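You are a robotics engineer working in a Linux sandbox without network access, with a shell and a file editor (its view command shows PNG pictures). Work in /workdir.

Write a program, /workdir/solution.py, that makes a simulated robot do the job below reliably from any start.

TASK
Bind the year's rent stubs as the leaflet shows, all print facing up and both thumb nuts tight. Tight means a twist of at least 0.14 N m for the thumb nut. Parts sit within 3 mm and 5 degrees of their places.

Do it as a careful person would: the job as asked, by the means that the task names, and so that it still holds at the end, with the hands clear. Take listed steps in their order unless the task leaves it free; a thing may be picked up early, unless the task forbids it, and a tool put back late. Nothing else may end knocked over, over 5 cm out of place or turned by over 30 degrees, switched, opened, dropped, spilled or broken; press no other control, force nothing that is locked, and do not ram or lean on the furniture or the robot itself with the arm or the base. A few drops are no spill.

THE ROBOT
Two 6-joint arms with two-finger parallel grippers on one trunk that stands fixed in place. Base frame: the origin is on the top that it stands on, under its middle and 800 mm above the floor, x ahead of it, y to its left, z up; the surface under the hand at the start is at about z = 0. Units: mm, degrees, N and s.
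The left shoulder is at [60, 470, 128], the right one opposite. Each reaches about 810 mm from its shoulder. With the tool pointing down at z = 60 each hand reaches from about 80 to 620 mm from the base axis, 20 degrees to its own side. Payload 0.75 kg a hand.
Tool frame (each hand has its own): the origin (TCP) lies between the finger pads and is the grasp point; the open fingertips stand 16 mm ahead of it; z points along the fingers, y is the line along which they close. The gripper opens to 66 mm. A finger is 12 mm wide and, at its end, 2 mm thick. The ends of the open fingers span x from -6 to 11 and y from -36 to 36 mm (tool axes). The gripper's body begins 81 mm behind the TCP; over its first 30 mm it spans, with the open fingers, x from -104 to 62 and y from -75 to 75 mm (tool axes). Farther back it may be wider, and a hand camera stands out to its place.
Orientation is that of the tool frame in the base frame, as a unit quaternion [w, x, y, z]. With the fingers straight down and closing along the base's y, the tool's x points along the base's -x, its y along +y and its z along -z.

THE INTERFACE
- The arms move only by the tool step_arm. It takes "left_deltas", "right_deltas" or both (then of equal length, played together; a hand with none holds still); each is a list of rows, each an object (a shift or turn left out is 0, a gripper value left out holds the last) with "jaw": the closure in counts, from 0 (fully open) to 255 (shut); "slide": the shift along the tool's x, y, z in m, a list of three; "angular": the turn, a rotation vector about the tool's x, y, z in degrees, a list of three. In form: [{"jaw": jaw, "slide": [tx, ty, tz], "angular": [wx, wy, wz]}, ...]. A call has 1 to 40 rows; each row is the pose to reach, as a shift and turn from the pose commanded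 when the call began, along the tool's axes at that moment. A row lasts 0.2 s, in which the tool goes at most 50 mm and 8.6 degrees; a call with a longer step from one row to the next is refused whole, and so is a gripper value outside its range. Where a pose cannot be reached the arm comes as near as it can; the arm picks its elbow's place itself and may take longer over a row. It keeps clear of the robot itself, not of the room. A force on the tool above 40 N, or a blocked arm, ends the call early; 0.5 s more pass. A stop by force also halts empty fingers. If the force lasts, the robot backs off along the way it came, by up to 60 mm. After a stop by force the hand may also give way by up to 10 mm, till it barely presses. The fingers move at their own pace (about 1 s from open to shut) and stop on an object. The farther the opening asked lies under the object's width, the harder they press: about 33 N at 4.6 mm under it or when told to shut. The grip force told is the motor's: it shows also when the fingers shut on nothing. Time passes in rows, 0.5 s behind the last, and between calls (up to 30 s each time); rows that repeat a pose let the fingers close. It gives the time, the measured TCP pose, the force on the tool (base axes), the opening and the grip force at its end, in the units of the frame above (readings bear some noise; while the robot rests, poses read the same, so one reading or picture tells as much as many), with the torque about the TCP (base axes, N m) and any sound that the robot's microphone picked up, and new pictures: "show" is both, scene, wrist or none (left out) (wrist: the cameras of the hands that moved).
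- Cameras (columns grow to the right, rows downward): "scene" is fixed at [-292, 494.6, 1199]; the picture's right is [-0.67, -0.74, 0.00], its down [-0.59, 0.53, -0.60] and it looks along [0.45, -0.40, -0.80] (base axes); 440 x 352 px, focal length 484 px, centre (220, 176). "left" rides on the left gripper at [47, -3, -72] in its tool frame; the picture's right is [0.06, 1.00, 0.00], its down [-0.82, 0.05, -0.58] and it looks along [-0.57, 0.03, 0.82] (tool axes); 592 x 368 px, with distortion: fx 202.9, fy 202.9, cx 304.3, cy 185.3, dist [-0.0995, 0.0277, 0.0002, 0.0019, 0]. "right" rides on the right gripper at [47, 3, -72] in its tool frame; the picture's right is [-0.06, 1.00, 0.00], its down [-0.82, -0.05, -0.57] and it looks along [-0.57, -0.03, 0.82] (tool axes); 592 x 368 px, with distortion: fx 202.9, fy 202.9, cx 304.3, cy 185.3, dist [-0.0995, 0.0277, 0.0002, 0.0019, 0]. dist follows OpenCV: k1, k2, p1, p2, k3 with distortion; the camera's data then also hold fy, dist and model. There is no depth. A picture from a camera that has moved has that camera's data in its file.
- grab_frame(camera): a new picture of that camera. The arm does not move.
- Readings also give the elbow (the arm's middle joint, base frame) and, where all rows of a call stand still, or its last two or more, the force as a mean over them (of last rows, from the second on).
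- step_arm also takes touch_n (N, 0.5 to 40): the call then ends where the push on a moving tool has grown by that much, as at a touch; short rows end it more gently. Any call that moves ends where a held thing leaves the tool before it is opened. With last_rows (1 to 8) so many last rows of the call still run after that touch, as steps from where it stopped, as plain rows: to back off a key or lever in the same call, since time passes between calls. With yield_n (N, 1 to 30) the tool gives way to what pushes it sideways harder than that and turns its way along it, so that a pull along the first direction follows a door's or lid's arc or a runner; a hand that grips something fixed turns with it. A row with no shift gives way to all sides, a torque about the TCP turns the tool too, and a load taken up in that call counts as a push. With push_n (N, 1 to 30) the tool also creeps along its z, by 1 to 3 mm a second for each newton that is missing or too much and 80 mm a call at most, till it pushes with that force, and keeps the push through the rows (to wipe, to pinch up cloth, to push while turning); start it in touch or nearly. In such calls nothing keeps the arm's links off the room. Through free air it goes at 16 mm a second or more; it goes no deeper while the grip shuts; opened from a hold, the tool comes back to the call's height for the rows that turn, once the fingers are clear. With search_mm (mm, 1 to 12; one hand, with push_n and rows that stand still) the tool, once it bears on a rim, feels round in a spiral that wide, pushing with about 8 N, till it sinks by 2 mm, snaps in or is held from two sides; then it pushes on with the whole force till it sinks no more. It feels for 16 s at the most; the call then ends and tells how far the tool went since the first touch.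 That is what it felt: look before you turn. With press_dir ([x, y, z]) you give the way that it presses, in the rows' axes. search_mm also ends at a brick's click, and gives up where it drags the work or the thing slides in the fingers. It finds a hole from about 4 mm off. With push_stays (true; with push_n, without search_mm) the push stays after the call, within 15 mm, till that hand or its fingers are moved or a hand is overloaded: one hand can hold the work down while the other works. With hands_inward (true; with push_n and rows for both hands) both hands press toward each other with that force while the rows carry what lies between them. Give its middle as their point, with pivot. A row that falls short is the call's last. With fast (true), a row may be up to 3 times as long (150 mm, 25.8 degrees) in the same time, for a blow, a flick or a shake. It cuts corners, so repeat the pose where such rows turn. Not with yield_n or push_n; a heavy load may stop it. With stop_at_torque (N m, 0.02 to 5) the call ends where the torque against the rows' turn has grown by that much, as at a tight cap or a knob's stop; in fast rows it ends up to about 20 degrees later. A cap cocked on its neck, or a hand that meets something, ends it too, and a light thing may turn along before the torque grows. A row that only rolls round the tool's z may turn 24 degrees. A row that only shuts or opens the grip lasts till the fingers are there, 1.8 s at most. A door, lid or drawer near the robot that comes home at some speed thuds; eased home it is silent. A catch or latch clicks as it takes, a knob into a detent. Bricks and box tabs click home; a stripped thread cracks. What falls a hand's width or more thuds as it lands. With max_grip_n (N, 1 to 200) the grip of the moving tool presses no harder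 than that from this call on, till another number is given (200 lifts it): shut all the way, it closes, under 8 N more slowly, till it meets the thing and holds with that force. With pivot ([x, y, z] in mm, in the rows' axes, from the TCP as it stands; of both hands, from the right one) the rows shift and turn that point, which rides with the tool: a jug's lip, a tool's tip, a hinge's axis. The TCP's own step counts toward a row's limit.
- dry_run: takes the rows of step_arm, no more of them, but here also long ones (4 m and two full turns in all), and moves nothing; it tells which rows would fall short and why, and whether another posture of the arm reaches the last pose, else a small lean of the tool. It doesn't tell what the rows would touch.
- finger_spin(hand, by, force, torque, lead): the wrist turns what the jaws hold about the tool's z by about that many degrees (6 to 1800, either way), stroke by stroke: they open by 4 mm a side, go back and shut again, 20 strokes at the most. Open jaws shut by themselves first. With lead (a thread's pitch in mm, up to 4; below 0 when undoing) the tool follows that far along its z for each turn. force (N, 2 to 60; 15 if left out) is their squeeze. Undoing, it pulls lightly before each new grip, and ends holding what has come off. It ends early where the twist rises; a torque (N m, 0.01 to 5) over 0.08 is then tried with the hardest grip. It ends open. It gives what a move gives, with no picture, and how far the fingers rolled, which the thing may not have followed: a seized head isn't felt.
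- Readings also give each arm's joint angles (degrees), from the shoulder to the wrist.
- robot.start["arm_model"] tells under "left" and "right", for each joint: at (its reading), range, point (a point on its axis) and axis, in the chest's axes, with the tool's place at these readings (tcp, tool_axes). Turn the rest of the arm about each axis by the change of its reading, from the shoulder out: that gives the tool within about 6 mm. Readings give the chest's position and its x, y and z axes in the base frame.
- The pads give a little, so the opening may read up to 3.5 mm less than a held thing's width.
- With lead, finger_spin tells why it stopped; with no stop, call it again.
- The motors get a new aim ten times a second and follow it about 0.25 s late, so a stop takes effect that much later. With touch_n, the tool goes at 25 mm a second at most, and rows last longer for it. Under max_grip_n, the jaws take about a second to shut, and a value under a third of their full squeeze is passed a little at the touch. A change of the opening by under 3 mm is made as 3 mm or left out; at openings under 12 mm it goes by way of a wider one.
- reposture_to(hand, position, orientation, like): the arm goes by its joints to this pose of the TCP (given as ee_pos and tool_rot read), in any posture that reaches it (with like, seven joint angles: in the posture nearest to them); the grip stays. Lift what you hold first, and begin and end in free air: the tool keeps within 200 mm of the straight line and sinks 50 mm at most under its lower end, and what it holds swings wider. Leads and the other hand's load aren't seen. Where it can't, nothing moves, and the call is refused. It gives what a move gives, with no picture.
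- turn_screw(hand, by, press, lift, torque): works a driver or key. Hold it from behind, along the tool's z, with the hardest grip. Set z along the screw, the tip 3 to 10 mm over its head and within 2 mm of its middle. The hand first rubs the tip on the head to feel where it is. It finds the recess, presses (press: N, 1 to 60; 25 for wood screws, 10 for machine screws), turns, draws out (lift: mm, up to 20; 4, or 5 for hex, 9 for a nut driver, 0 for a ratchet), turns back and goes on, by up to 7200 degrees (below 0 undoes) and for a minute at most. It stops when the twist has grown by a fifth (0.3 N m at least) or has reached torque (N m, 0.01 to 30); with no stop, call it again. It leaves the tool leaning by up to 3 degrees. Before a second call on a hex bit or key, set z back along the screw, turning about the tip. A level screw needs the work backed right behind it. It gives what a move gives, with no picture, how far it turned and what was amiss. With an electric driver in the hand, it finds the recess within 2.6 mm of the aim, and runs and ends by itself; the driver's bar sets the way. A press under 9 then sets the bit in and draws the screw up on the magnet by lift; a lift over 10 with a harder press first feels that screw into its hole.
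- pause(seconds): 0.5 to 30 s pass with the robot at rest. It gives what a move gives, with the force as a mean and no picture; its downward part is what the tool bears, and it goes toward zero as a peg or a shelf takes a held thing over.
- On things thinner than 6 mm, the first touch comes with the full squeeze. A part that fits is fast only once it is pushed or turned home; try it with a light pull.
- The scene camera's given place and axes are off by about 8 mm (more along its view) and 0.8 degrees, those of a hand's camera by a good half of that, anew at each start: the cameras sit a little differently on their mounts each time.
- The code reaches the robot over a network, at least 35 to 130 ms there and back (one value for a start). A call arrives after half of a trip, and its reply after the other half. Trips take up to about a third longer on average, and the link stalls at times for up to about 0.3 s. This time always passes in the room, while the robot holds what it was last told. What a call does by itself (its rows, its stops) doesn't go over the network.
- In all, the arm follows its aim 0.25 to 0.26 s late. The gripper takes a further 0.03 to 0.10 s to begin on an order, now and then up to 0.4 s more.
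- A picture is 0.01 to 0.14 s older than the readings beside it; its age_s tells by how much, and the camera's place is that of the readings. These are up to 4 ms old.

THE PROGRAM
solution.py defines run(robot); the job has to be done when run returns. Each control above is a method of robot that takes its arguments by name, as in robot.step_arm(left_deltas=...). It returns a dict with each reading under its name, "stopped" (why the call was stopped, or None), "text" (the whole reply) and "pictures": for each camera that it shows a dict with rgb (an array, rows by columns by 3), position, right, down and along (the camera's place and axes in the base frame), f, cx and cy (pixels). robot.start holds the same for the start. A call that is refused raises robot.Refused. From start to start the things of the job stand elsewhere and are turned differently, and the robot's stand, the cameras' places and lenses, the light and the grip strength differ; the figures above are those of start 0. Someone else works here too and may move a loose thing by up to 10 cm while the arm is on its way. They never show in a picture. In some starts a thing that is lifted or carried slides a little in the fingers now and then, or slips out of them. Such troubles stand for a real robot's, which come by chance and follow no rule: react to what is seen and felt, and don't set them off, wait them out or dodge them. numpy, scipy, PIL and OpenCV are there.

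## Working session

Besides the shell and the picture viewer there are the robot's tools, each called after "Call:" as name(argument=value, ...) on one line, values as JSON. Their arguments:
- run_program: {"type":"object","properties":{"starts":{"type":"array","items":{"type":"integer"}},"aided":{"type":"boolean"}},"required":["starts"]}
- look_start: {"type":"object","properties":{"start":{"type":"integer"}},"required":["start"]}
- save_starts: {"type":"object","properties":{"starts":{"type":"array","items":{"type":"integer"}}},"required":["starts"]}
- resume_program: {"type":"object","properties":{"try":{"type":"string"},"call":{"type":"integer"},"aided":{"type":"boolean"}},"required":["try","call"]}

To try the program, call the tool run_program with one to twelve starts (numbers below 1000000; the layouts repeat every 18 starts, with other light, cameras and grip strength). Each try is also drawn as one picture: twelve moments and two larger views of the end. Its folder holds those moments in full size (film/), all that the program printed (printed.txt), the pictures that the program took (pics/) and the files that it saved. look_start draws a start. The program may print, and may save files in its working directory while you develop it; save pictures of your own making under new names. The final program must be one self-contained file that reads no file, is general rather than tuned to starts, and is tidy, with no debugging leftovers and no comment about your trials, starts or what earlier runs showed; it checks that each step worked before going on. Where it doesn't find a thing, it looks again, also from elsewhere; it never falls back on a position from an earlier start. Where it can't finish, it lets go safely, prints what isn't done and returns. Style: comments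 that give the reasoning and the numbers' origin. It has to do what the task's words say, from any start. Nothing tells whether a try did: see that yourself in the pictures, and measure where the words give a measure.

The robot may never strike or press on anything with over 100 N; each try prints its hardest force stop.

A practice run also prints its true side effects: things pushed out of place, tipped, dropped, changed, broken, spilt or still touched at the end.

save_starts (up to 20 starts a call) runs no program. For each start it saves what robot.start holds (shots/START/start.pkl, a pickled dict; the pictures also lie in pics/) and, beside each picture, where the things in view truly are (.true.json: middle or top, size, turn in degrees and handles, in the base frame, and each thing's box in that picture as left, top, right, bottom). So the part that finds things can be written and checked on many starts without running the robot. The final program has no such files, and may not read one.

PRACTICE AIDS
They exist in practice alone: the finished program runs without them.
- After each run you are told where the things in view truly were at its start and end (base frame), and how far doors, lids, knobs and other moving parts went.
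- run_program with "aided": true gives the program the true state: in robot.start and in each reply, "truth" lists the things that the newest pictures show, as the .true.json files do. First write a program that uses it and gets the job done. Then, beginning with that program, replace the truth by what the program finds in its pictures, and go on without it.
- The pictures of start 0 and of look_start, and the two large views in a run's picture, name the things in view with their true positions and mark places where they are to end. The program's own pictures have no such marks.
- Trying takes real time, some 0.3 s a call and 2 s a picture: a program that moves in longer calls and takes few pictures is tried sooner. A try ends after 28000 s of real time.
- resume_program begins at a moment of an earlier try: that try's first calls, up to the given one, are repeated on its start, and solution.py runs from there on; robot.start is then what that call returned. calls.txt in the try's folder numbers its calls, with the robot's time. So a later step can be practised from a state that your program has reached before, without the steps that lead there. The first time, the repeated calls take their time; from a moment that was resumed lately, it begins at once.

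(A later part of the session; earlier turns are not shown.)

```bash
cd /workdir && cat src/a_head.py src/b_things.py src/c_arm.py
```

```text
"""Binds the year's rent stubs."""

from dataclasses import dataclass

import cv2
import numpy as np
from numpy.linalg import inv, norm
from scipy.optimize import least_squares
from scipy.spatial.transform import Rotation


class Stuck(Exception):
    """A step has failed for good; the message says which."""


# ---------------------------------------------------------------- geometry
# Poses are 4 x 4 matrices. Lengths are in mm and angles in degrees.

def pose(shift=(0, 0, 0), turn=(0, 0, 0)):
    result = np.eye(4)
    result[:3, :3] = cv2.Rodrigues(np.radians(np.array(turn, float)))[0]
    result[:3, 3] = shift
    return result


def turn_of(frame):
    """The rotation vector of a pose."""
    return Rotation.from_matrix(frame[:3, :3]).as_rotvec(degrees=True)


def gap(start, end):
    """Shift and turn from one pose to another, in the base's axes."""
    return np.r_[end[:3, 3] - start[:3, 3], turn_of(end[:3, :3] @ start[:3, :3].T)]


def nudged(frame, shift=(0, 0, 0), turn=(0, 0, 0)):
    """A pose shifted, and turned about its own origin, in the base's axes."""
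    result = pose(turn=turn) @ frame
    result[:3, 3] = frame[:3, 3] + shift
    return result


def level(x, y, z, yaw):
    return pose((x, y, z), (0, 0, yaw))


def yaw_of(frame):
    return np.degrees(np.arctan2(frame[1, 0], frame[0, 0]))


def wrapped(angle):
    return (angle + 180) % 360 - 180


def carry(frame, points):
    return np.asarray(points, float) @ frame[:3, :3].T + frame[:3, 3]


def unit(vectors):
    return vectors / (norm(vectors, axis=-1, keepdims=True) + 1e-12)


def box(frame, low, high):
    """A box as a solid: rows [n, d] such that n.p + d <= 0 holds inside."""
    return np.c_[np.r_[np.eye(3), -np.eye(3)], np.r_[np.negative(high), low]] @ inv(frame)


DOWN = pose(turn=(0, 180, 0))   # the tool pointing down, seen from a level frame
HALF_TURN = pose(turn=(0, 0, 180))


# -------------------------------------------------------------- the things
# Sizes were measured in the hand cameras' pictures. A thing's frame lies in the
# middle of its top face, x along it, y toward its holes.

WOOD, GREY, PINK, MAROON, YELLOW, BRASS, GREEN, BLUE = range(8)

BOARD_TOP = 8.0
POST_X, POST_Y = 40.0, 15.0     # posts and holes lie at (+-POST_X, POST_Y)
POST_LENGTH = 69.0              # above the back
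TIPS = np.array([(x, POST_Y, POST_LENGTH) for x in (-POST_X, POST_X)])


@dataclass(eq=False)
class Thing:
    name: str
    colour: int
    size: tuple                 # length, width, thickness
    top: float                  # height of its top face where it is laid out
    side: int                   # laid out left (1) or right (-1) of the binder
    label: tuple = None         # white label: x from, x to, y from, y to
    tab: tuple = None           # index tab, likewise
    pose: np.ndarray = None     # where it was last seen

    @property
    def outline(self):
        length, width, _ = self.size
        return -length / 2, length / 2, -width / 2, width / 2

    @property
    def round(self):
        return self.size[0] == self.size[1]

    @property
    def yaws(self):
        """The turns worth telling apart in a first search."""
        return np.arange(0, 1 if self.round else 360 if self.label or self.tab else 180, 6)

    @property
    def holes(self):
        """Their lower ends. The bar has them on its middle line."""
        return np.array([(x, POST_Y * (self.size[1] > 2 * POST_Y), -self.size[2]) for x in (-POST_X, POST_X)])

    def corners(self):
        x0, x1, y0, y1 = self.outline
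        return np.array([(x, y, 0) for x in (x0, x1) for y in (y0, y1)])

    def solid(self, frame, margin):
        length, width, thickness = self.size
        return box(frame, np.array([-length / 2, -width / 2, -thickness]) - margin,
                   np.array([length / 2, width / 2, 0]) + margin)

    def colours_at(self, x, y):
        """Its look from above, with a rim of wood; -1 where anything may show."""
        def outside(rect):
            return np.max([rect[0] - x, x - rect[1], rect[2] - y, y - rect[3]], axis=0)
        away = np.hypot(x, y) - self.size[0] / 2 if self.round else outside(self.outline)
        if self.tab:
            away = np.minimum(away, outside(self.tab))
        # Seen at a slant, the side faces cover the ground next to the outline.
        skirt = self.size[2] / 2
        colours = np.where((away > skirt) & (away < skirt + 8), WOOD, -1)
        colours[away <= 0] = self.colour
        if self.label:
            colours[outside(self.label) <= 0] = GREY
        return colours

    def edges(self, eye):
        """Points where its colour ends as seen from eye, and the outward normals."""
        if self.round:
            angles = np.radians(np.arange(0, 360, 10))
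            normals = np.c_[np.cos(angles), np.sin(angles), 0 * angles]
            points = normals * self.size[0] / 2
        else:
            points, normals = border(self.outline)
        if self.tab:
            clear = (normals[:, 0] < 1) | (points[:, 1] < self.tab[2] - 2) | (points[:, 1] > self.tab[3] + 2)
            tab_points, tab_normals = border(self.tab)
            free = tab_normals[:, 0] > -1
            points, normals = np.r_[points[clear], tab_points[free]], np.r_[normals[clear], tab_normals[free]]
        # A side that faces the eye has the same colour and ends at its lower edge.
        points[((eye - points) * normals).sum(1) > 0, 2] = -self.size[2]
        if self.label:
            label_points, label_normals = border(self.label)
            points, normals = np.r_[points, label_points], np.r_[normals, -label_normals]
        return points, normals


class LeafletFoot(Thing):
    """The leaflet's white lower margin, with the riser's wood before it and beside it."""

    def colours_at(self, x, y):
        colours = np.where((y > -20) & (y < 8) & (abs(x) < self.size[0] / 2 + 16), WOOD, -1)
        colours[(y >= 0) & (y < 8) & (abs(x) < self.size[0] / 2)] = GREY
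        return colours


def border(rect):
    """Points round a rectangle, clear of its blurred corners, and their outward normals."""
    x0, x1, y0, y1 = rect
    xs, ys = (np.linspace(a + 2.5, b - 2.5, int((b - a) / 3)) for a, b in ((x0, x1), (y0, y1)))
    rows = [(x, y, 0, 0, n, 0) for y, n in ((y0, -1), (y1, 1)) for x in xs]
    rows += [(x, y, 0, n, 0, 0) for x, n in ((x0, -1), (x1, 1)) for y in ys]
    return np.hsplit(np.array(rows, float), 2)


def leaflet_order():
    """What goes over the posts, from the bottom up, as the leaflet shows it."""
    parts = []
    for i, (name, colour) in enumerate((("pink", PINK), ("yellow", YELLOW), ("green", GREEN), ("blue", BLUE))):
        parts.append(Thing(name + " stub block", colour, (120, 52, 11), 19.0, 1, label=(-54, 54, -23, 7)))
        parts.append(Thing(name + " divider", colour, (120, 52, 1.6), 16.6, -1,
                           tab=(60, 69, 13 * i - 26, 13 * i - 13)))
    parts.append(Thing("cover", MAROON, (120, 52, 3), 18.0, -1, label=(-39, 39, -21.5, 3)))
    parts.append(Thing("clamp bar", GREY, (112, 14, 4), 19.0, 1))
    return parts


# ----------------------------------------------------------------- the arms

JOINTS = [0, 1, 3, 4, 5, 6]     # the third of the seven readings is no joint
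OPENING = 66.0
FINGERTIP = 16.0                # from the TCP along the tool
TRAVEL_HEIGHT = 120.0           # of the TCP: what it holds clears the posts by over 20 mm

# How the true arm differs from its readings, and how much to expect of each: joint
# offsets, sag per unit of lever, shift of its foot, shift and turn of its camera.
OFFSETS, SAG, FOOT, LENS_SHIFT, LENS_TURN = np.split(np.arange(19), [6, 10, 13, 16])
FAULT_SPREAD = np.r_[1.5, 1.5, 1.5, 3, 3, 4, [0.1] * 4, [6] * 3, [5] * 3, [0.5] * 3]

# Friction keeps a joint still till its aim is PLAY degrees from it (measured by stepping each
# joint to and fro). Gravity shifts that band by BIAS, and by DROOP per unit of lever.
PLAY = np.array([0.26, 0.62, 0.45, 0.08, 0.1, 0.32])
BIAS = np.array([0, 0.42, -0.27, 0, -0.25, 0])
DROOP = np.array([0, 0.16, 0, 0, 0, 0])
LEAD = np.array([BIAS - PLAY, BIAS + PLAY])         # aim less reading, going down and going up


class Arm:
    """One arm, steered by the true pose of its tool rather than by its readings."""

    def __init__(self, robot, name):
        self.robot, self.name = robot, name
        self.side = 1 if name == "left" else -1
        start, model = robot.start, robot.start["arm_model"][name]
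        chest = pose(start["chest position"])
        chest[:3, :3] = Rotation.from_matrix(np.transpose(start["chest axes"])).as_matrix()
        self.rest = np.array(model["at"])[JOINTS]
        self.limits = np.array(model["range"])[JOINTS]
        self.pivots = carry(chest, model["point"])[JOINTS]
        self.axes = unit(np.array(model["axis"])[JOINTS]) @ chest[:3, :3].T
        self.rest_tool = chest @ pose(model["tcp"], turn_of(np.transpose(model["tool_axes"])))
        shot = start["pictures"][name]
        lens_axes = np.transpose([shot["right"], shot["down"], shot["along"]])
        self.lens = inv(self.rest_tool) @ pose(shot["position"], turn_of(lens_axes))
        self.faults = np.zeros(len(FAULT_SPREAD))
        self.lead = LEAD.copy()
        self.lack = self.sense = None       # of each joint in the last move
        self.held = self.grip = None        # a thing and its pose in the tool
        self.read(start)
        self.aim = self.aim_for(self.q, 0)

    def read(self, reply):
        """Joint angles come rounded to 0.1 degree, a millimetre at the tool; the pose refines them."""
        q = np.array(reply[self.name + "_joint angles"])[JOINTS]
        w, x, y, z = reply[self.name + "_tool_rot"]
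        told = pose(reply[self.name + "_ee_pos"], Rotation.from_quat([x, y, z, w]).as_rotvec(degrees=True))
        tool, jacobian = self.chain(q)
        self.q = q + np.linalg.solve(jacobian.T @ jacobian + np.eye(6), jacobian.T @ gap(tool, told))
        self.width = reply[self.name + "_width"]

    def chain(self, q):
        """The tool of a faultless arm, and its shift and turn per degree of each joint."""
        frame, axes, pivots = np.eye(4), [], []
        for axis, pivot, angle in zip(self.axes, self.pivots, q - self.rest):
            axes.append(frame[:3, :3] @ axis)
            pivots.append(carry(frame, pivot))
            joint = pose(turn=axis * angle)
            joint[:3, 3] = pivot - joint[:3, :3] @ pivot
            frame = frame @ joint
        tool = frame @ self.rest_tool
        return tool, np.c_[np.radians(np.cross(axes, tool[:3, 3] - pivots)), axes].T

    def true_chain(self, q):
        bent = q + self.faults[OFFSETS]
        bent[1:5] += self.faults[SAG] * self.chain(q)[1][2, 1:5]
        tool, jacobian = self.chain(bent)
        return nudged(tool, self.faults[FOOT]), jacobian

    @property
    def tool(self):
        return self.true_chain(self.q)[0]

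    @property
    def mount(self):
        return nudged(self.lens, self.faults[LENS_SHIFT], self.faults[LENS_TURN])

    def joints_for(self, target, q):
        """The readings, near q, at which the tool truly is at target."""
        for _ in range(25):
            tool, jacobian = self.true_chain(q)
            step = np.linalg.solve(jacobian.T @ jacobian + 1e-4 * np.eye(6), jacobian.T @ gap(tool, target))
            q = q + step / max(1, abs(step).max() / 20)
            if abs(step).max() < 0.02:
                break
        return q

    def room(self, target):
        """How many degrees the joints have to spare at target; below 0 if it is out of reach."""
        q = wrapped(self.joints_for(target, self.rest))
        if norm(gap(self.true_chain(q)[0], target)) > 0.5 or q[2] < 25:    # the elbow is straight at 11
            return -1
        return min((q - self.limits[:, 0]).min(), (self.limits[:, 1] - q).min())

    def call(self, control, **arguments):
        reply = getattr(self.robot, control)(**arguments)
        self.read(reply)
        return reply

    def step(self, rows, **options):
        return self.call("step_arm", **{self.name + "_deltas": rows}, **options)

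    def path(self, targets, pace):
        """Joint angles along straight lines through the targets, about pace mm apart."""
        path, start = [self.q], self.tool
        targets = [a for a, b in zip(targets, targets[1:]) if norm(gap(a, b)) > 1] + [targets[-1]]
        for target in targets:
            # Roll and tilt are blended apart, so that the roll goes the way the wrist allows.
            change = inv(start) @ target
            roll = np.degrees(np.arctan2(change[1, 0] - change[0, 1], change[0, 0] + change[1, 1]))
            tilt = turn_of(change @ pose(turn=(0, 0, -roll)))
            shift = target[:3, 3] - start[:3, 3]
            unrolled = self.joints_for(nudged(start @ pose(turn=tilt), shift), path[-1])[5]
            sense = np.sign(self.axes[5] @ self.rest_tool[:3, 2])
            roll = sense * (wrapped(unrolled + sense * roll) - unrolled)
            count = int(max(norm(shift), 4.5 * np.hypot(norm(tilt), roll)) / pace) + 1
            shares = np.arange(1, count + 1) / count
            if count > 1 and target is targets[-1]:     # ease in, or the joints overshoot
                shares = np.r_[shares[:-1], 1 - 0.4 / count, 1 - 0.1 / count, 1]
            for share in shares:
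                frame = start @ pose(turn=share * tilt) @ pose(turn=(0, 0, share * roll))
                path.append(self.joints_for(nudged(frame, share * shift), path[-1]))
            start = target

    def aim_for(self, q, sense):
        return q + self.lead.mean(0) + sense * np.ptp(self.lead, axis=0) / 2 + DROOP * self.chain(q)[1][2]

    def move(self, *targets, pace=30, opening=None):
        """Goes through the targets, aiming each joint ahead by its play."""
        path, aims = self.path(targets, pace), []
        sense, turned_at = np.zeros(6), path[0]
        for q in path[1:]:
            # A joint that need not move is aimed at the middle of its play, where it keeps still.
            moved = abs(q - turned_at) > 0.03
            sense, turned_at = np.where(moved, np.sign(q - turned_at), sense), np.where(moved, q, turned_at)
            aim = self.aim_for(q, sense)
            last = aims[-1] if aims else self.aim
            stride = gap(self.chain(last)[0], self.chain(aim)[0])
            pieces = int(max(norm(stride[:3]) / 48, norm(stride[3:]) / 8.3)) + 1    # a row's limits
            aims += list(np.linspace(last, aim, pieces + 1)[1:])
        for first in range(0, len(aims), 40):
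            origin, rows = inv(self.chain(self.aim)[0]), []
            for self.aim in aims[first:first + 40]:
                change = origin @ self.chain(self.aim)[0]
                rows.append({"slide": list(change[:3, 3] / 1000), "angular": list(turn_of(change))})
            if opening is not None:
                rows[0]["jaw"] = jaw_for(opening)
            if self.step(rows)["stopped"]:
                self.aim = self.q
                return False
        self.lack, self.sense = path[-1] - self.q, sense
        return True

    def learn(self, rate):
        """What a joint lacks after a move in free air teaches its play; at the wrist it is mostly noise."""
        sides = np.array([np.where(self.sense < 0, 1, 0.4), np.where(self.sense > 0, 1, 0.4)])
        self.lead += rate * sides * self.lack * (0.8, 1, 0.6, 0.3, 0.3, 0.4)
        self.lead = self.lead.clip(LEAD - PLAY - 0.2, LEAD + PLAY + 0.2)

    def settle(self, target, across, height, tries=4):
        """Corrects the tool in free air till it is within so many mm of target."""
        for _ in range(tries):
            error = gap(self.tool, target)
            if norm(error[:2]) + 0.5 * abs(error[5]) < across and abs(error[2]) < height or not self.move(target):
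                break
            self.learn(0.6)

    def rise(self, height):
        """The pose straight above the tool, at that height at least."""
        return nudged(self.tool, (0, 0, max(0, height - self.tool[2, 3])))

    def travel(self, target, opening=None):
        """Goes up, across and down."""
        over = nudged(target, (0, 0, max(0, TRAVEL_HEIGHT - target[2, 3])))
        if self.move(self.rise(TRAVEL_HEIGHT), over, target, opening=opening):
            self.learn(0.25)

    def shut(self, force):
        self.step([{"jaw": 255}] * 2, max_grip_n=force)

    def open(self, opening=OPENING):
        self.step([{"jaw": jaw_for(opening)}])
        self.held = None

    def look(self):
        return View(self, self.robot.grab_frame(camera=self.name)["pictures"][self.name])


def jaw_for(opening):
    return int(round(255 * (1 - min(opening, OPENING) / OPENING)))
```

```bash
cd /workdir && cat src/d_vision.py
```

```text
# ------------------------------------------------------------------- seeing

def classify(rgb, light):
    """The colour name of each pixel. Ratios of the channels don't change in shadow.

    Typical (log R/G, log B/G): wood (0.21, -0.27), paper and steel (0.02, -0.04), pink (0.42, 0.07),
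    maroon (0.55, 0.04), yellow (0.09, -0.7), brass (0.28, -1.15), green (-0.31, -0.33), blue
    (-0.25, 0.22). The limits lie between them. Maroon is also less than half as bright as pink.
    """
    red, green, blue = np.moveaxis(np.log(rgb + np.float32(2)), -1, 0)
    a, b = red - green, blue - green
    colours = np.full(a.shape, WOOD, np.int8)
    colours[(a - b < 0.22) & (abs(a) < 0.15) & (b < 0.15)] = GREY
    reddish = (a + 0.9 * b > 0.25) & (a > 0.2)
    colours[reddish] = PINK
    colours[reddish & (green - np.log(light) < 3 * (a - 0.49) - 0.55)] = MAROON
    yellowish = (b + 1.3 * a < -0.25) & (b < -0.35) & (a > -0.1)
    colours[yellowish] = YELLOW
    colours[yellowish & (a - 0.2 * b > 0.37)] = BRASS
    colours[(a < -0.12) & (b < -0.12)] = GREEN
    colours[(a < -0.1) & (b > 0.1)] = BLUE
    return colours


def square(cell, half):
    return np.meshgrid(*[cell * np.arange(-half, half + 1)] * 2)


class View:
    """A hand camera's picture with the place that it was taken from."""

    def __init__(self, arm, shot):
        self.arm, self.q, self.width = arm, arm.q, arm.width
        self.rgb = np.ascontiguousarray(shot["rgb"])
        self.focal = np.array([shot["f"], shot["fy"]])
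        self.centre = np.array([shot["cx"], shot["cy"]])
        self.distortion = shot["dist"]
        # The upper third of the picture is free of the fingers and mostly shows wood.
        self.light = np.percentile(self.rgb[:len(self.rgb) // 3:4, ::4, 1], 60)
        self.place()

    def place(self):
        self.tool = self.arm.true_chain(self.q)[0]
        self.camera = self.tool @ self.arm.mount
        # Each finger is a wedge; these five planes enclose its outline in the pictures.
        wedge = np.array([(0, -1, 0, 0), (0, 1, 0.7, -16), (1, 0.2, 0.36, -16), (-1, 0, 0.15, -7),
                          (0, 0, 1, -FINGERTIP - 2)])
        self.solids = [wedge * (1, s, 1, 1) @ inv(self.tool @ pose((0, s * self.width / 2, 0))) for s in (1, -1)]

    def pixels(self, points):
        ray = carry(inv(self.camera), points)
        depth = np.maximum(ray[..., 2], 1)
        x, y = np.clip(ray[..., 0] / depth, -3, 3), np.clip(ray[..., 1] / depth, -3, 3)
        k1, k2, p1, p2, _ = self.distortion
        r2 = x * x + y * y
        gain = 1 + k1 * r2 + k2 * r2 * r2 + 2 * p1 * y + 2 * p2 * x
        return np.stack([x * gain + p2 * r2, y * gain + p1 * r2], -1) * self.focal + self.centre

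    def sees(self, points):
        """Which points lie in the picture with none of the known solids in the way."""
        pixels, eye = self.pixels(points), self.camera[:3, 3]
        seen = ((pixels > 3) & (pixels < np.array(self.rgb.shape[1::-1]) - 4)).all(-1)
        for solid in self.solids:
            slope = (points - eye) @ solid[:, :3].T + 1e-9
            cut = -(solid[:, :3] @ eye + solid[:, 3]) / slope
            seen &= np.where(slope < 0, cut, 0).max(-1).clip(0) >= np.where(slope > 0, cut, 1).min(-1).clip(None, 1)
        return seen

    def sample(self, pixels):
        grid = pixels.reshape(len(pixels), -1, 2).astype(np.float32)
        values = cv2.remap(self.rgb, grid, None, cv2.INTER_LINEAR, borderMode=cv2.BORDER_REPLICATE)
        return values.reshape(pixels.shape[:-1] + (3,)).astype(np.float32)

    def search(self, thing, around, reach, yaws):
        """The level pose, at the height of around, whose look matches best, and the match (up to 1)."""
        cell = 2.0
        half = int((norm(thing.size[:2]) / 2 + 18) / cell)
        x, y = square(cell, half + int(reach / cell))
        ground = np.stack([x, y, 0 * x], -1) + around
        colours = classify(cv2.GaussianBlur(self.sample(self.pixels(ground)), (3, 3), 0.6), self.light)
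        seen = self.sees(ground)
        names = sorted({WOOD, thing.colour} | ({GREY} if thing.label else set()))
        signs = np.stack([np.where(colours == name, 1, -1) * seen for name in names], -1).astype(np.float32)
        x, y = square(cell, half)
        best = (None, -1)
        for yaw in yaws:
            cos, sin = np.cos(np.radians(yaw)), np.sin(np.radians(yaw))
            look = thing.colours_at(cos * x + sin * y, cos * y - sin * x)
            shares = np.stack([(look == name) / (look == name).sum() for name in names], -1)
            # Each colour counts for where it belongs and against where another does.
            weights = (len(names) * shares - shares.sum(-1, keepdims=True)) / (2 * len(names) * (len(names) - 1))
            _, match, _, at = cv2.minMaxLoc(cv2.matchTemplate(signs, weights.astype(np.float32), cv2.TM_CCORR))
            if match > best[1]:
                best = (level(*ground[at[1] + half, at[0] + half], yaw), match)
        return best

    def trace(self, thing, frame, reach):
        """Seeks the thing's edges within reach pixels of where frame puts them.

        Gives the points of the thing that should show, where each was found (NaN if not) and the
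        edge's normal in the picture.
        """
        points, normals = thing.edges(carry(inv(frame), self.camera[:3, 3]))
        seen = self.sees(carry(frame, points))
        points, normals = points[seen], normals[seen]
        if not len(points):
            return points, points[:, :2], points[:, :2]
        at = self.pixels(carry(frame, points))
        along = unit(self.pixels(carry(frame, points + np.cross((0, 0, 0.1), normals))) - at)
        across = along[:, ::-1] * (-1, 1)
        steps = np.arange(-reach - 4, reach + 4.1, 0.5)
        profile = self.sample(at[:, None, None] + steps[:, None, None] * across[:, None, None]
                              + np.arange(-1.5, 2)[:, None] * along[:, None, None]).mean(2)
        kin = next((pair for pair in ((PINK, MAROON), (YELLOW, BRASS)) if thing.colour in pair), thing.colour)
        inside = np.isin(classify(profile, self.light), kin)
        windows = np.lib.stride_tricks.sliding_window_view(inside, 17, axis=1)
        score = windows[..., 3:8].mean(-1) - windows[..., 9:14].mean(-1) - 0.1 * abs(steps[8:-8]) / reach
        first = score.argmax(1)
        # The blur mixes the two colours in proportion to light, not to pixel values. The outer
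        # colour's own direction is left out, so that a shadow on it doesn't shift the edge.
        light = (profile[np.arange(len(at))[:, None], first[:, None] + np.arange(17)] / 255) ** 2.2
        inner, outer = light[:, 1:4].mean(1), unit(light[:, -4:-1].mean(1))
        key = inner - outer * (inner * outer).sum(1, keepdims=True)
        share = (light[:, 3:-3] * key[:, None]).sum(2) / ((inner * key).sum(1, keepdims=True) + 1e-9)
        offset = steps[first + 8] + (share.clip(-0.2, 1.2).sum(1) - 5.5) / 2
        offset[score.max(1) < 0.6] = np.nan
        return points, at + offset[:, None] * across, across

    def fit(self, thing, guess, spread, reaches=(7, 4, 2)):
        """The pose near guess that puts the thing's edges on the picture's, and the share of them found.

        spread is how far guess may be off: mm along, and degrees about, the thing's own axes.
        """
        change, spread, share = np.zeros(6), np.array(spread, float), 0
        for reach in reaches:
            points, found, across = self.trace(thing, guess @ pose(change[:3], change[3:]), reach)
            good = np.isfinite(found[:, 0])
            if good.sum() < 10:
                return guess, 0

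            def misses(c):
                at = self.pixels(carry(guess @ pose(c[:3], c[3:]), points[good]))
                return ((at - found[good]) * across[good]).sum(1)
            for _ in range(4):
                miss = misses(change)
                slopes = np.transpose([(misses(change + d) - miss) / 0.01 for d in 0.01 * np.eye(6)])
                weighted = slopes.T / (1 + (miss / (0.3 * reach)) ** 2)
                change = change - np.linalg.solve(weighted @ slopes + np.diag(spread ** -2),
                                                  weighted @ miss + change / spread ** 2)
            share = (abs(misses(change)) < 1).sum() / len(points)
        return guess @ pose(change[:3], change[3:]), share

    def tip(self, around, reach):
        """Where a post's tip shows in the level plane through around, and how clearly (up to 1)."""
        cell, half, eye = 0.25, 44, self.camera[:3, 3]
        x, y = square(cell, half + int(reach / cell))
        plane = np.stack([x, y, 0 * x], -1) + around
        red, green, blue = np.moveaxis(np.log(self.sample(self.pixels(plane)) + 2), -1, 0)
        grey = (1 - np.hypot(red - green, blue - green) / 0.4).clip(0, 0.85) * self.sees(plane)
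        # Seen from the eye, the thread's cross-sections cover a row of discs in that plane.
        depths = np.arange(12)[:, None, None]
        shrink = depths / (eye[2] - around[2] + depths)
        x, y = square(cell, half)
        away = (np.hypot(x - shrink * (eye - around)[0], y - shrink * (eye - around)[1])
                - (1 - shrink) * np.minimum(1.5 + depths, 2.5))
        rim = away.min(0) * np.exp(-away.min(0) ** 2 / 2) * (away.argmin(0) < len(depths) - 1)
        weights = rim.clip(None, 0) / rim.clip(None, 0).sum() - rim.clip(0) / rim.clip(0).sum()
        _, contrast, _, at = cv2.minMaxLoc(cv2.matchTemplate(grey, weights.astype(np.float32), cv2.TM_CCORR))
        found = plane[at[1] + half, at[0] + half]
        # Where a finger cuts the post off, it would seem to end there.
        return found, contrast * self.sees(found + np.array([(3, 0, 0), (-3, 0, 0), (0, 3, 0), (0, -3, 0)])).all()

    def posts(self, frame, reach):
        """The binder's pose by its two tips, and how clearly the fainter one shows."""
        tips, contrasts = zip(*[self.tip(tip, reach) for tip in carry(frame, TIPS)])
        # The farther tip is seen at a slant that blurs where it ends, so it only gives the direction.
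        near, line = norm(tips - self.camera[:3, 3], axis=1).argmin(), tips[1] - tips[0]
        found = level(*tips[near], np.degrees(np.arctan2(line[1], line[0]))) @ pose(-TIPS[near])
        return found, min(contrasts) * (-7 < norm(line) - 2 * POST_X < 3)

    def clutter(self, thing, along):
        """On either side of a thing, the share of a finger's landing place that isn't bare wood."""
        shares = []
        for side in (-1, 1):
            points = carry(thing.pose, [(along + x, side * (thing.size[1] / 2 + y), 0)
                                        for x in range(-14, 15, 2) for y in range(5, 14)])
            points = points[self.sees(points)]
            shares.append(np.mean(classify(self.sample(self.pixels(points)), self.light) != WOOD) if len(points) else 0)
        return np.array(shares)


def calibrate(arms, sightings):
    """Finds the arms' faults and the things' places that explain all sightings together.

    A sighting is a view, a thing, points of that thing and the pixels where they showed.
    """
    things = list(dict.fromkeys(thing for _, thing, _, _ in sightings))
    views = list(dict.fromkeys(view for view, _, _, _ in sightings))
    count = len(arms) * len(FAULT_SPREAD)

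    def misses(values):
        for arm, faults in zip(arms, values[:count].reshape(len(arms), -1)):
            arm.faults = faults * FAULT_SPREAD
        for thing, (x, y, yaw) in zip(things, values[count:].reshape(-1, 3)):
            thing.pose = level(x, y, thing.top, yaw)
        for view in views:
            view.place()
        errors = np.concatenate([(view.pixels(carry(thing.pose, points)) - pixels).ravel()
                                 for view, thing, points, pixels in sightings]) / 0.5
        # Beyond a pixel an error counts ever less: the thing may have been moved meanwhile.
        return np.r_[errors / (1 + errors ** 2 / 4) ** 0.3, values[:count]]

    start = np.r_[np.concatenate([arm.faults / FAULT_SPREAD for arm in arms]),
                  np.ravel([(*thing.pose[:2, 3], yaw_of(thing.pose)) for thing in things])]
    return np.median(abs(misses(least_squares(misses, start, x_scale="jac", ftol=1e-3, max_nfev=25).x))) * 0.5
```

```bash
cd /workdir && cat src/e_job.py
```

```text
# ------------------------------------------------------------------ the job

BINDER_X = 205.0        # where both arms reach the posts with ease
TIP_HEIGHT = 11.5       # fingertips in a grasp: midway between a board and the cards on its rails
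LEAN = 50.0             # leaning so far, the gripper's rail passes under the riser's top

# Points on the bulky parts of a hand, in the tool frame: the rail that the fingers run on, the
# housing opposite the camera, and the wrist.
HAND = np.array([(x, y, z) for x in (-21, 21) for y in np.linspace(-75, 75, 7) for z in (-79, -89, -99)]
                + [(x, y, z) for x in (-104, -70, -30, 30) for y in (-30, 30) for z in range(-96, -200, -12)])


class Job:
    def __init__(self, robot):
        self.arms = [Arm(robot, "left"), Arm(robot, "right")]
        self.back = Thing("binder back", MAROON, (150, 68, 6), 6.0, 0)
        self.parts = leaflet_order()
        self.stack = [self.back]
        self.riser = []         # its solids
        self.vacated = []       # (size, pose) of the parts that have been taken
        self.corrections = {}   # to the binder's pose as each lookout shows it

    @property
    def height(self):
        return sum(part.size[2] for part in self.stack)

    def look(self, arm):
        view = arm.look()
        if arm.held:
            view.solids.append(arm.held.solid(view.tool @ arm.grip, 1.5))
        return view

    def park(self, arm):
        arm.travel(level(220, 300 * arm.side, 180, -90 * arm.side) @ DOWN)

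    # ---- finding out where everything is

    def sight(self, view, things):
        """Sightings of the things' corners; a thing seen for the first time gets its pose."""
        sightings = []
        for thing in things:
            if thing.pose is None and thing.side != -view.arm.side:
                guess, match = view.search(thing, (300, 260 * thing.side, thing.top), 190, thing.yaws)
            elif thing.pose is not None and view.sees(carry(thing.pose, thing.corners())).sum() >= 3:
                guess, match = view.search(thing, thing.pose[:3, 3], 60, yaw_of(thing.pose) + np.arange(-16, 17, 4))
            else:
                continue
            if match < (0.7 if thing.pose is None else 0.55):
                continue
            frame, share = view.fit(thing, guess, (5, 5, 8, 3, 3, 4))
            points = thing.corners()[view.sees(carry(frame, thing.corners()))]
            if share > 0.6 and len(points) >= 3:
                sightings.append((view, thing, points, view.pixels(carry(frame, points))))
                if thing.pose is None:
                    thing.pose = guess
        return sightings

    def survey(self):
        """Looks at the parts from many sides, which shows where they lie and how the arms err."""
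        marks = [self.back] + self.parts[:-1]
        views, ahead = [], []
        for arm in self.arms:
            arm.move(level(260, 260 * arm.side, 260, 0) @ DOWN, opening=OPENING)
        for arm in self.arms:
            s = arm.side

            def visit(x, y, z, yaw, tilt=(0, 0, 0)):
                arm.move(nudged(level(x, y, z, yaw) @ DOWN, turn=tilt))
                views.append(arm.look())
                self.sight(views[-1], [thing for thing in marks if thing.pose is None])
            visit(210, 190 * s, 250, 0)
            visit(335, 200 * s, 250, 0)
            visit(330, 110 * s, 290, 0, (0, -42, 0))
            ahead.append(views[-1])
            x, y = np.mean([t.pose[:2, 3] for t in marks if t.side == s and t.pose is not None], axis=0)
            visit(x - 10, y + 50 * s, 170, 0, (25 * s, 0, 0))
            visit(x - 10, y - 50 * s, 170, 0, (-25 * s, 0, 0))
            visit(x - 30, y - 50 * s, 170, 80 * s)
            visit(x - 60, y, 90, 0)
            visit(x - 30, y + 50 * s, 150, -90 * s)
            visit(x - 50, y - 20 * s, 130, -90 * s, (40 * s, 0, 0))
            visit(220, 20 * s, 170, -90 * s)
            self.park(arm)
        for _ in range(2):
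            calibrate(self.arms, [one for view in views for one in self.sight(view, marks)])
        self.find_riser(ahead)

    def find_riser(self, views):
        """The riser's top overhangs the desk just where a hand's rail is in a grasp."""
        foot = LeafletFoot("leaflet", GREY, (420, 8, 0), 135.0, 0)
        for view in views:
            view.place()
        at, match = max((view.search(foot, (500, 30, foot.top), 120, np.arange(-112, -65, 1.5)) for view in views),
                        key=lambda found: found[1])
        if match < 0.4:
            raise Stuck("the riser with the leaflet wasn't found")
        # The riser is 500 wide and its planks 12 thick; it begins 32 before the leaflet. 5 mm are added.
        self.riser = [box(at, (-255, -37, -15), (255, 190, 5))]
        self.riser += [box(at, (x - 11, -37, -135), (x + 11, 190, 0)) for x in (-244, 244)]

    def clear(self, tool, lift=60):
        """Whether a hand stays off the riser at this pose, and on its way straight up from it."""
        points = np.concatenate([carry(tool, HAND) + (0, 0, z) for z in np.arange(0, lift + 1, 10)])
        return not any((points @ solid[:, :3].T + solid[:, 3] < 0).all(1).any() for solid in self.riser)

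    def find(self, arm, thing, top=None):
        """Seeks a thing from high above: where it was last seen, then from other places."""
        spots = [(x, y * arm.side) for x, y in ((210, 200), (320, 200), (250, 40), (260, 340), (140, 160))]
        if thing.pose is not None:
            aside = (30, 190 * arm.side) if arm.held else (-20, 0)      # what is held hides what is below
            spots.insert(0, (thing.pose[:2, 3] + aside).clip((150, -400), (330, 400)))
        for x, y in spots:
            above = level(x, y, 220, 0) @ DOWN
            if arm.room(above) < 0:
                continue
            arm.travel(above, opening=None if arm.held else OPENING)
            view = self.look(arm)
            if thing not in self.stack:
                view.solids.append(box(self.back.pose, (-75, -34, -5), (75, 34, POST_LENGTH)))
            guess, match = view.search(thing, (x + 20, y, top or thing.top), 200, thing.yaws)
            if match > 0.55:
                thing.pose = guess
                return
        raise Stuck(f"the {thing.name} wasn't found")

    def spot(self, view, thing):
        """Measures a loose thing anew, if it shows near where it was. It may lie lower, or askew."""
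        yaws = yaw_of(thing.pose) + thing.yaws[abs(wrapped(2 * thing.yaws)) < 30]
        guess, match = view.search(thing, thing.pose[:3, 3], 16 if thing.round else 40, yaws)
        if match < 0.45:
            return False
        frame, share = view.fit(thing, guess, (3, 3, 3, 0.3, 0.3, 3))
        if share > 0.5:
            thing.pose = frame
        return share > 0.5

    # ---- the binder back

    def working_place(self):
        """Midway between the boards, lying as the parts do."""
        edges, yaws = [], []
        for side in (1, -1):
            parts = [part for part in self.parts if part.side == side and part.pose is not None]
            yaws.append(np.median([yaw_of(part.pose) % 180 - 180 for part in parts]))
            along = level(0, 0, 0, yaws[-1])[:3, 0]
            end = side * max((side * carry(part.pose, part.corners()) @ along).max() for part in parts)
            edges.append((end - BINDER_X * along[0]) / along[1])
        return level(BINDER_X, np.clip(np.mean(edges), -45, 45), self.back.top, np.mean(yaws))

    def inspect_back(self, arm):
        """Measures the bare back and tells from its posts which way round it lies."""
        back = self.back
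        for _ in range(3):
            x, y = back.pose[:2, 3]
            arm.travel(level(min(x - 15, 300), y, 170, 0) @ DOWN, opening=OPENING)
            view = self.look(arm)
            if self.spot(view, back):
                back.pose = max((level(*back.pose[:2, 3], back.top, yaw_of(back.pose) + turn) for turn in (0, 180)),
                                key=lambda frame: sum(view.tip(tip, 3)[1] for tip in carry(frame, TIPS)))
                return
            self.find(arm, back)
        raise Stuck("the binder back couldn't be measured")

    def bring_back(self):
        """Carries the back by a post to where both arms can work on it."""
        back, place = self.back, self.working_place()
        if back.pose is None:
            self.find(self.arms[0], back)
        arm = self.arms[int(back.pose[1, 3] < 0)]
        for _ in range(6):
            self.inspect_back(arm)
            way = gap(back.pose, place)
            if norm(way[:2]) < 20 and abs(way[5]) < 12:
                return self.park(arm)
            plans = []
            for turn in (way[5], way[5] / 2):
                route = [level(*(back.pose[:2, 3] + share * way[:2]), 0, yaw_of(back.pose) + share * turn)
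                         for share in np.linspace(0, 1, 6)]
                for x in (-POST_X, POST_X):
                    for yaw in range(0, 360, 30):
                        tools = [frame @ level(x, POST_Y, 38, yaw) @ DOWN for frame in route]
                        if all(self.clear(tool) for tool in tools):
                            plans.append((min(arm.room(tool) for tool in tools), tools, route[-1]))
                # Poses 36 degrees apart at most: 20 to spare at each means the roll never meets its end.
                plans = [plan for plan in plans if plan[0] > 20]
                if plans:
                    break
            else:
                raise Stuck("the binder back is out of reach")
            _, tools, end = max(plans, key=lambda plan: plan[0])
            arm.travel(tools[0], opening=40)
            arm.settle(tools[0], 2, 2)
            arm.shut(40)
            if 2 < arm.width < 7:
                arm.move(*[nudged(tool, (0, 0, 14)) for tool in tools], tools[-1], pace=22)
                back.pose = nudged(end, (0, 0, back.top))
            arm.open(40)
        raise Stuck("the binder back couldn't be brought within reach of both hands")

    # ---- taking a thing

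    def grasps(self, arm, thing, lean=0, along=0):
        """The free tool poses with the fingertips on either side of a thing, the best first.

        The best puts the camera at the end that will point to the arm's own side on the binder.
        """
        depth = TIP_HEIGHT - thing.top + 3 * abs(np.sin(np.radians(lean)))
        frame = level(*thing.pose[:3, 3], -90 if thing.round else yaw_of(thing.pose))
        grasps = [frame @ level(along, 0, depth, yaw + 90 - 90 * arm.side) @ DOWN @ pose(turn=(0, lean, 0))
                  @ pose((0, 0, -FINGERTIP)) for yaw in (0, 180)]
        return [grasp for grasp in grasps if arm.room(grasp) > 3 and self.clear(grasp, 10 if lean or along else 60)]

    def pinch(self, arm, thing, grasp):
        """Lowers the open fingers round the thing and shuts them; the opening tells if they have it."""
        arm.open(thing.size[1] + 10)
        if not arm.move(nudged(grasp, (0, 0, 14)), grasp, pace=15) or gap(grasp, arm.tool)[2] > 5.5:
            return False                               # a finger stands on something
        arm.settle(grasp, 2, 1.5, tries=3)
        arm.shut(10 if thing.size[2] < 3 else 20)      # cards are squeezed no more than they need
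        if self.has(arm, thing):
            arm.held, arm.grip = thing, inv(arm.tool) @ thing.pose
            arm.grip[1, 3] = 0                         # the fingers centre it
        else:
            arm.open()
        return arm.held is thing

    def has(self, arm, thing):
        return -4 < arm.width - thing.size[1] < 2.5

    def shift(self, arm, thing, grasp, way):
        """Lays a thing a little way off without turning it."""
        if self.pinch(arm, thing, grasp):
            arm.move(nudged(grasp, (0, 0, 6)), nudged(grasp, way + (0, 0, 6)), nudged(grasp, way), pace=12)
            arm.open()
            thing.pose, grasp = nudged(thing.pose, way), nudged(grasp, way)
        return grasp

    def draw_out(self, arm, thing):
        """Fetches a thing from beside the riser with a leaning hand and lays it where its like has lain."""
        def leaning():
            inward = [grasp for grasp in self.grasps(arm, thing, LEAN) if arm.side * grasp[1, 2] > 0]
            if not inward:
                raise Stuck(f"the {thing.name} is out of reach")
            return inward[0]
        grasp = leaning()
        others = [part.pose[:3, 3] for part in self.parts if part not in self.stack and part.pose is not None]
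        ways = [frame[:3, 3] - thing.pose[:3, 3] for size, frame in self.vacated
                if size == thing.size and min(norm(frame[:3, 3] - other) for other in others) > 65]
        # Failing that, 12 mm nearer: a card still lies well on its 40 mm rails.
        way = min((way for way in ways if way[0] < -50), key=norm, default=np.array([-12, 0, 0])) * (1, 1, 0)
        over = np.array([0, 0, thing.top - TIP_HEIGHT + 5])
        front = nudged(grasp, over + (-80, way[1], 0))
        arm.travel(nudged(front, (0, 0, 12)), opening=OPENING)
        arm.settle(front, 3, 1.5)
        arm.move(nudged(grasp, over), pace=15)
        if self.spot(self.look(arm), thing):
            grasp = self.shift(arm, thing, leaning(), way)
        else:
            thing.pose = None
        arm.move(nudged(grasp, over), front, pace=15)

    def make_room(self, arm, thing, view):
        """Where a neighbour leaves no room for a finger, takes a thing by a free end and lays it clear."""
        clutter = view.clutter(thing, 0)
        if clutter.max() < 0.12:
            return False
        along = min((-38, 38), key=lambda x: view.clutter(thing, x).max())
        grasps = [grasp for lean in (0, -10, 10, -20, 20) for grasp in self.grasps(arm, thing, lean, along)]
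        if not grasps or view.clutter(thing, along).max() > clutter.max():
            return False
        self.shift(arm, thing, grasps[0], 11 * np.sign(clutter[0] - clutter[1]) * thing.pose[:3, 1])
        return True

    def take(self, arm, thing):
        """Picks a thing up from wherever it lies now."""
        shifts = 0
        for _ in range(8):
            if thing.pose is None:
                self.find(arm, thing)
            grasps = self.grasps(arm, thing)
            if not grasps:
                self.draw_out(arm, thing)
                continue
            # From 45 mm up and a little toward the camera the whole thing shows.
            arm.travel(grasps[0] @ pose((8, 0, -45)), opening=OPENING)
            view = self.look(arm)
            if not self.spot(view, thing):
                self.find(arm, thing)
                continue
            aimed, grasps = grasps[0], self.grasps(arm, thing)
            if not grasps or norm(gap(aimed, grasps[0])) > 12:
                continue
            if thing.size[1] > 30 and shifts < 2 and self.make_room(arm, thing, view):
                shifts += 1
                continue
            if self.pinch(arm, thing, grasps[0]):
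                self.vacated.append((thing.size, thing.pose))
                arm.move(nudged(grasps[0], (0, 0, 30)), pace=15)
                if self.regard(arm):
                    return
                self.put_back(arm)
        raise Stuck(f"the {thing.name} couldn't be picked up")

    def regard(self, arm):
        """Measures how the thing sits in the fingers. Gives the view, or None if it isn't held properly."""
        if not self.has(arm, arm.held):
            return None
        view = arm.look()
        # A wide search would rather take the edge of a like colour behind, so a narrow one vies with it.
        frame, share = max((view.fit(arm.held, view.tool @ arm.grip, (3, 1, 2, 2, 4, 2), reaches)
                            for reaches in ((3, 2), (14, 7, 4, 2))), key=lambda fit: fit[1])
        if share > 0.4:
            arm.grip = inv(view.tool) @ frame
        view.solids.append(arm.held.solid(view.tool @ arm.grip, 1.5))
        return view

    def put_back(self, arm):
        """Lays what the fingers still hold where it was taken from."""
        if arm.width > 0.7 * arm.held.size[1]:
            grasp = arm.held.pose @ inv(arm.grip)
            arm.travel(nudged(grasp, (0, 0, 25)))
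            arm.move(nudged(grasp, (0, 0, 2)), pace=8)
        arm.open()

    # ---- putting it over the posts

    def find_binder(self, arm):
        """Seeks the binder by the uppermost part that covers it."""
        top = [part for part in self.stack if part.colour != GREY][-1]
        top.pose = self.back.pose
        before = yaw_of(self.back.pose)
        self.find(arm, top, self.height)
        self.back.pose = level(*top.pose[:2, 3], self.back.top, before + wrapped(2 * (yaw_of(top.pose) - before)) / 2)

    def over_tips(self, arm, height):
        """The tool when the held part's holes are so far above the posts' tips."""
        return self.back.pose @ pose(TIPS[0] - arm.held.holes[0] + (0, 0, height)) @ inv(arm.grip)

    def lookout(self, arm, end):
        """The tool swung aside about the post under its camera: then no part that it holds hides a tip."""
        swung = self.back.pose @ level(end * POST_X, POST_Y, POST_LENGTH + 38, end * 58)
        return swung @ level(-52 * end, -54, 0, 90 + 90 * end) @ DOWN

    def sight_in(self, arm, end):
        """Learns how far the lookout misplaces the posts, by seeing them from where the hand threads."""
        for _ in range(3):
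            arm.travel(self.back.pose @ level(0, 0, POST_LENGTH + 26, 90 + 90 * end) @ DOWN, opening=OPENING)
            view = self.look(arm)
            if self.stack == [self.back]:
                frame, share = view.fit(self.back, self.back.pose, (4, 4, 3, 0.1, 0.1, 3))
                if share > 0.7:
                    arm.faults[FOOT[2]] += self.back.top - frame[2, 3]
                    view.place()
            true, contrast = view.posts(self.back.pose, 7)
            if contrast > 0.12:
                self.back.pose = true
                arm.move(self.lookout(arm, end))
                seeming, contrast = self.look(arm).posts(true, 5)
            if contrast > 0.12:
                self.corrections[arm.name, end] = inv(seeming) @ true
                return
            self.find_binder(arm)
        raise Stuck("the posts weren't found")

    def engage(self, arm):
        """Lowers the holes onto the tips in two short steps, since a miss pushes the part out of the grip."""
        arm.move(self.over_tips(arm, 14), self.over_tips(arm, 5), pace=20)
        arm.settle(self.over_tips(arm, 4), 0.9, 2)
        arm.look()
        for depth in (4, 8):
            arm.move(self.over_tips(arm, -depth), pace=2)
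            view = self.regard(arm)
            if view is None:
                return False
            sunk = POST_LENGTH - carry(inv(self.back.pose) @ view.tool @ arm.grip, arm.held.holes)[:, 2].max()
            tr('SUNK', arm.held.name, round(sunk, 1))
            if sunk > 4:
                return True
            if sunk < 0.7:
                break
        arm.move(self.over_tips(arm, 8), pace=4)
        return False

    def thread(self, arm, part):
        """Puts the held part over both posts onto the stack. False if it has to be taken anew."""
        end = np.sign(arm.grip[0, 0])
        # Hole and chamfer allow 1.7 mm; after two misses the tries go round that far from the aim.
        for x, y in ((0, 0), (0, 0), (1, 0), (-1, 0), (0, 1), (0, -1), (1, 1), (-1, -1), (1, -1), (-1, 1)):
            arm.travel(self.lookout(arm, end))
            view = self.regard(arm)
            if view is None:
                break
            frame, contrast = view.posts(self.back.pose, 9)
            if contrast < 0.12:
                self.find_binder(arm)
                continue
            correction = self.corrections.get((arm.name, end), np.eye(4)) @ pose((1.2 * x, 1.2 * y, 0))
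            self.back.pose = frame @ correction
            if self.engage(arm):
                self.corrections[arm.name, end] = correction
                # Where the fingertips stand out below a card, it is let go just before they touch.
                below = max(0, FINGERTIP - arm.grip[2, 3] - part.size[2])
                arm.move(self.over_tips(arm, self.height - self.back.top - POST_LENGTH + below + 1.5), pace=6)
                arm.open()
                self.stack.append(part)
                arm.move(arm.rise(TRAVEL_HEIGHT), pace=20)
                arm.look()
                return True
        self.put_back(arm)
        return False

    def work(self):
        self.survey()
        self.bring_back()
        for arm in self.arms:
            self.sight_in(arm, -arm.side)
            self.park(arm)
        for part in self.parts:
            self.add(part)

    def add(self, part):
        arm = self.arms[int(part.side < 0)]
        for _ in range(4):
            self.take(arm, part)
            if self.thread(arm, part):
                return self.park(arm)
        raise Stuck(f"the {part.name} wouldn't go over the posts")


def run(robot):
    job = Job(robot)
    try:
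        job.work()
    except Stuck as reason:
        print(reason)
```

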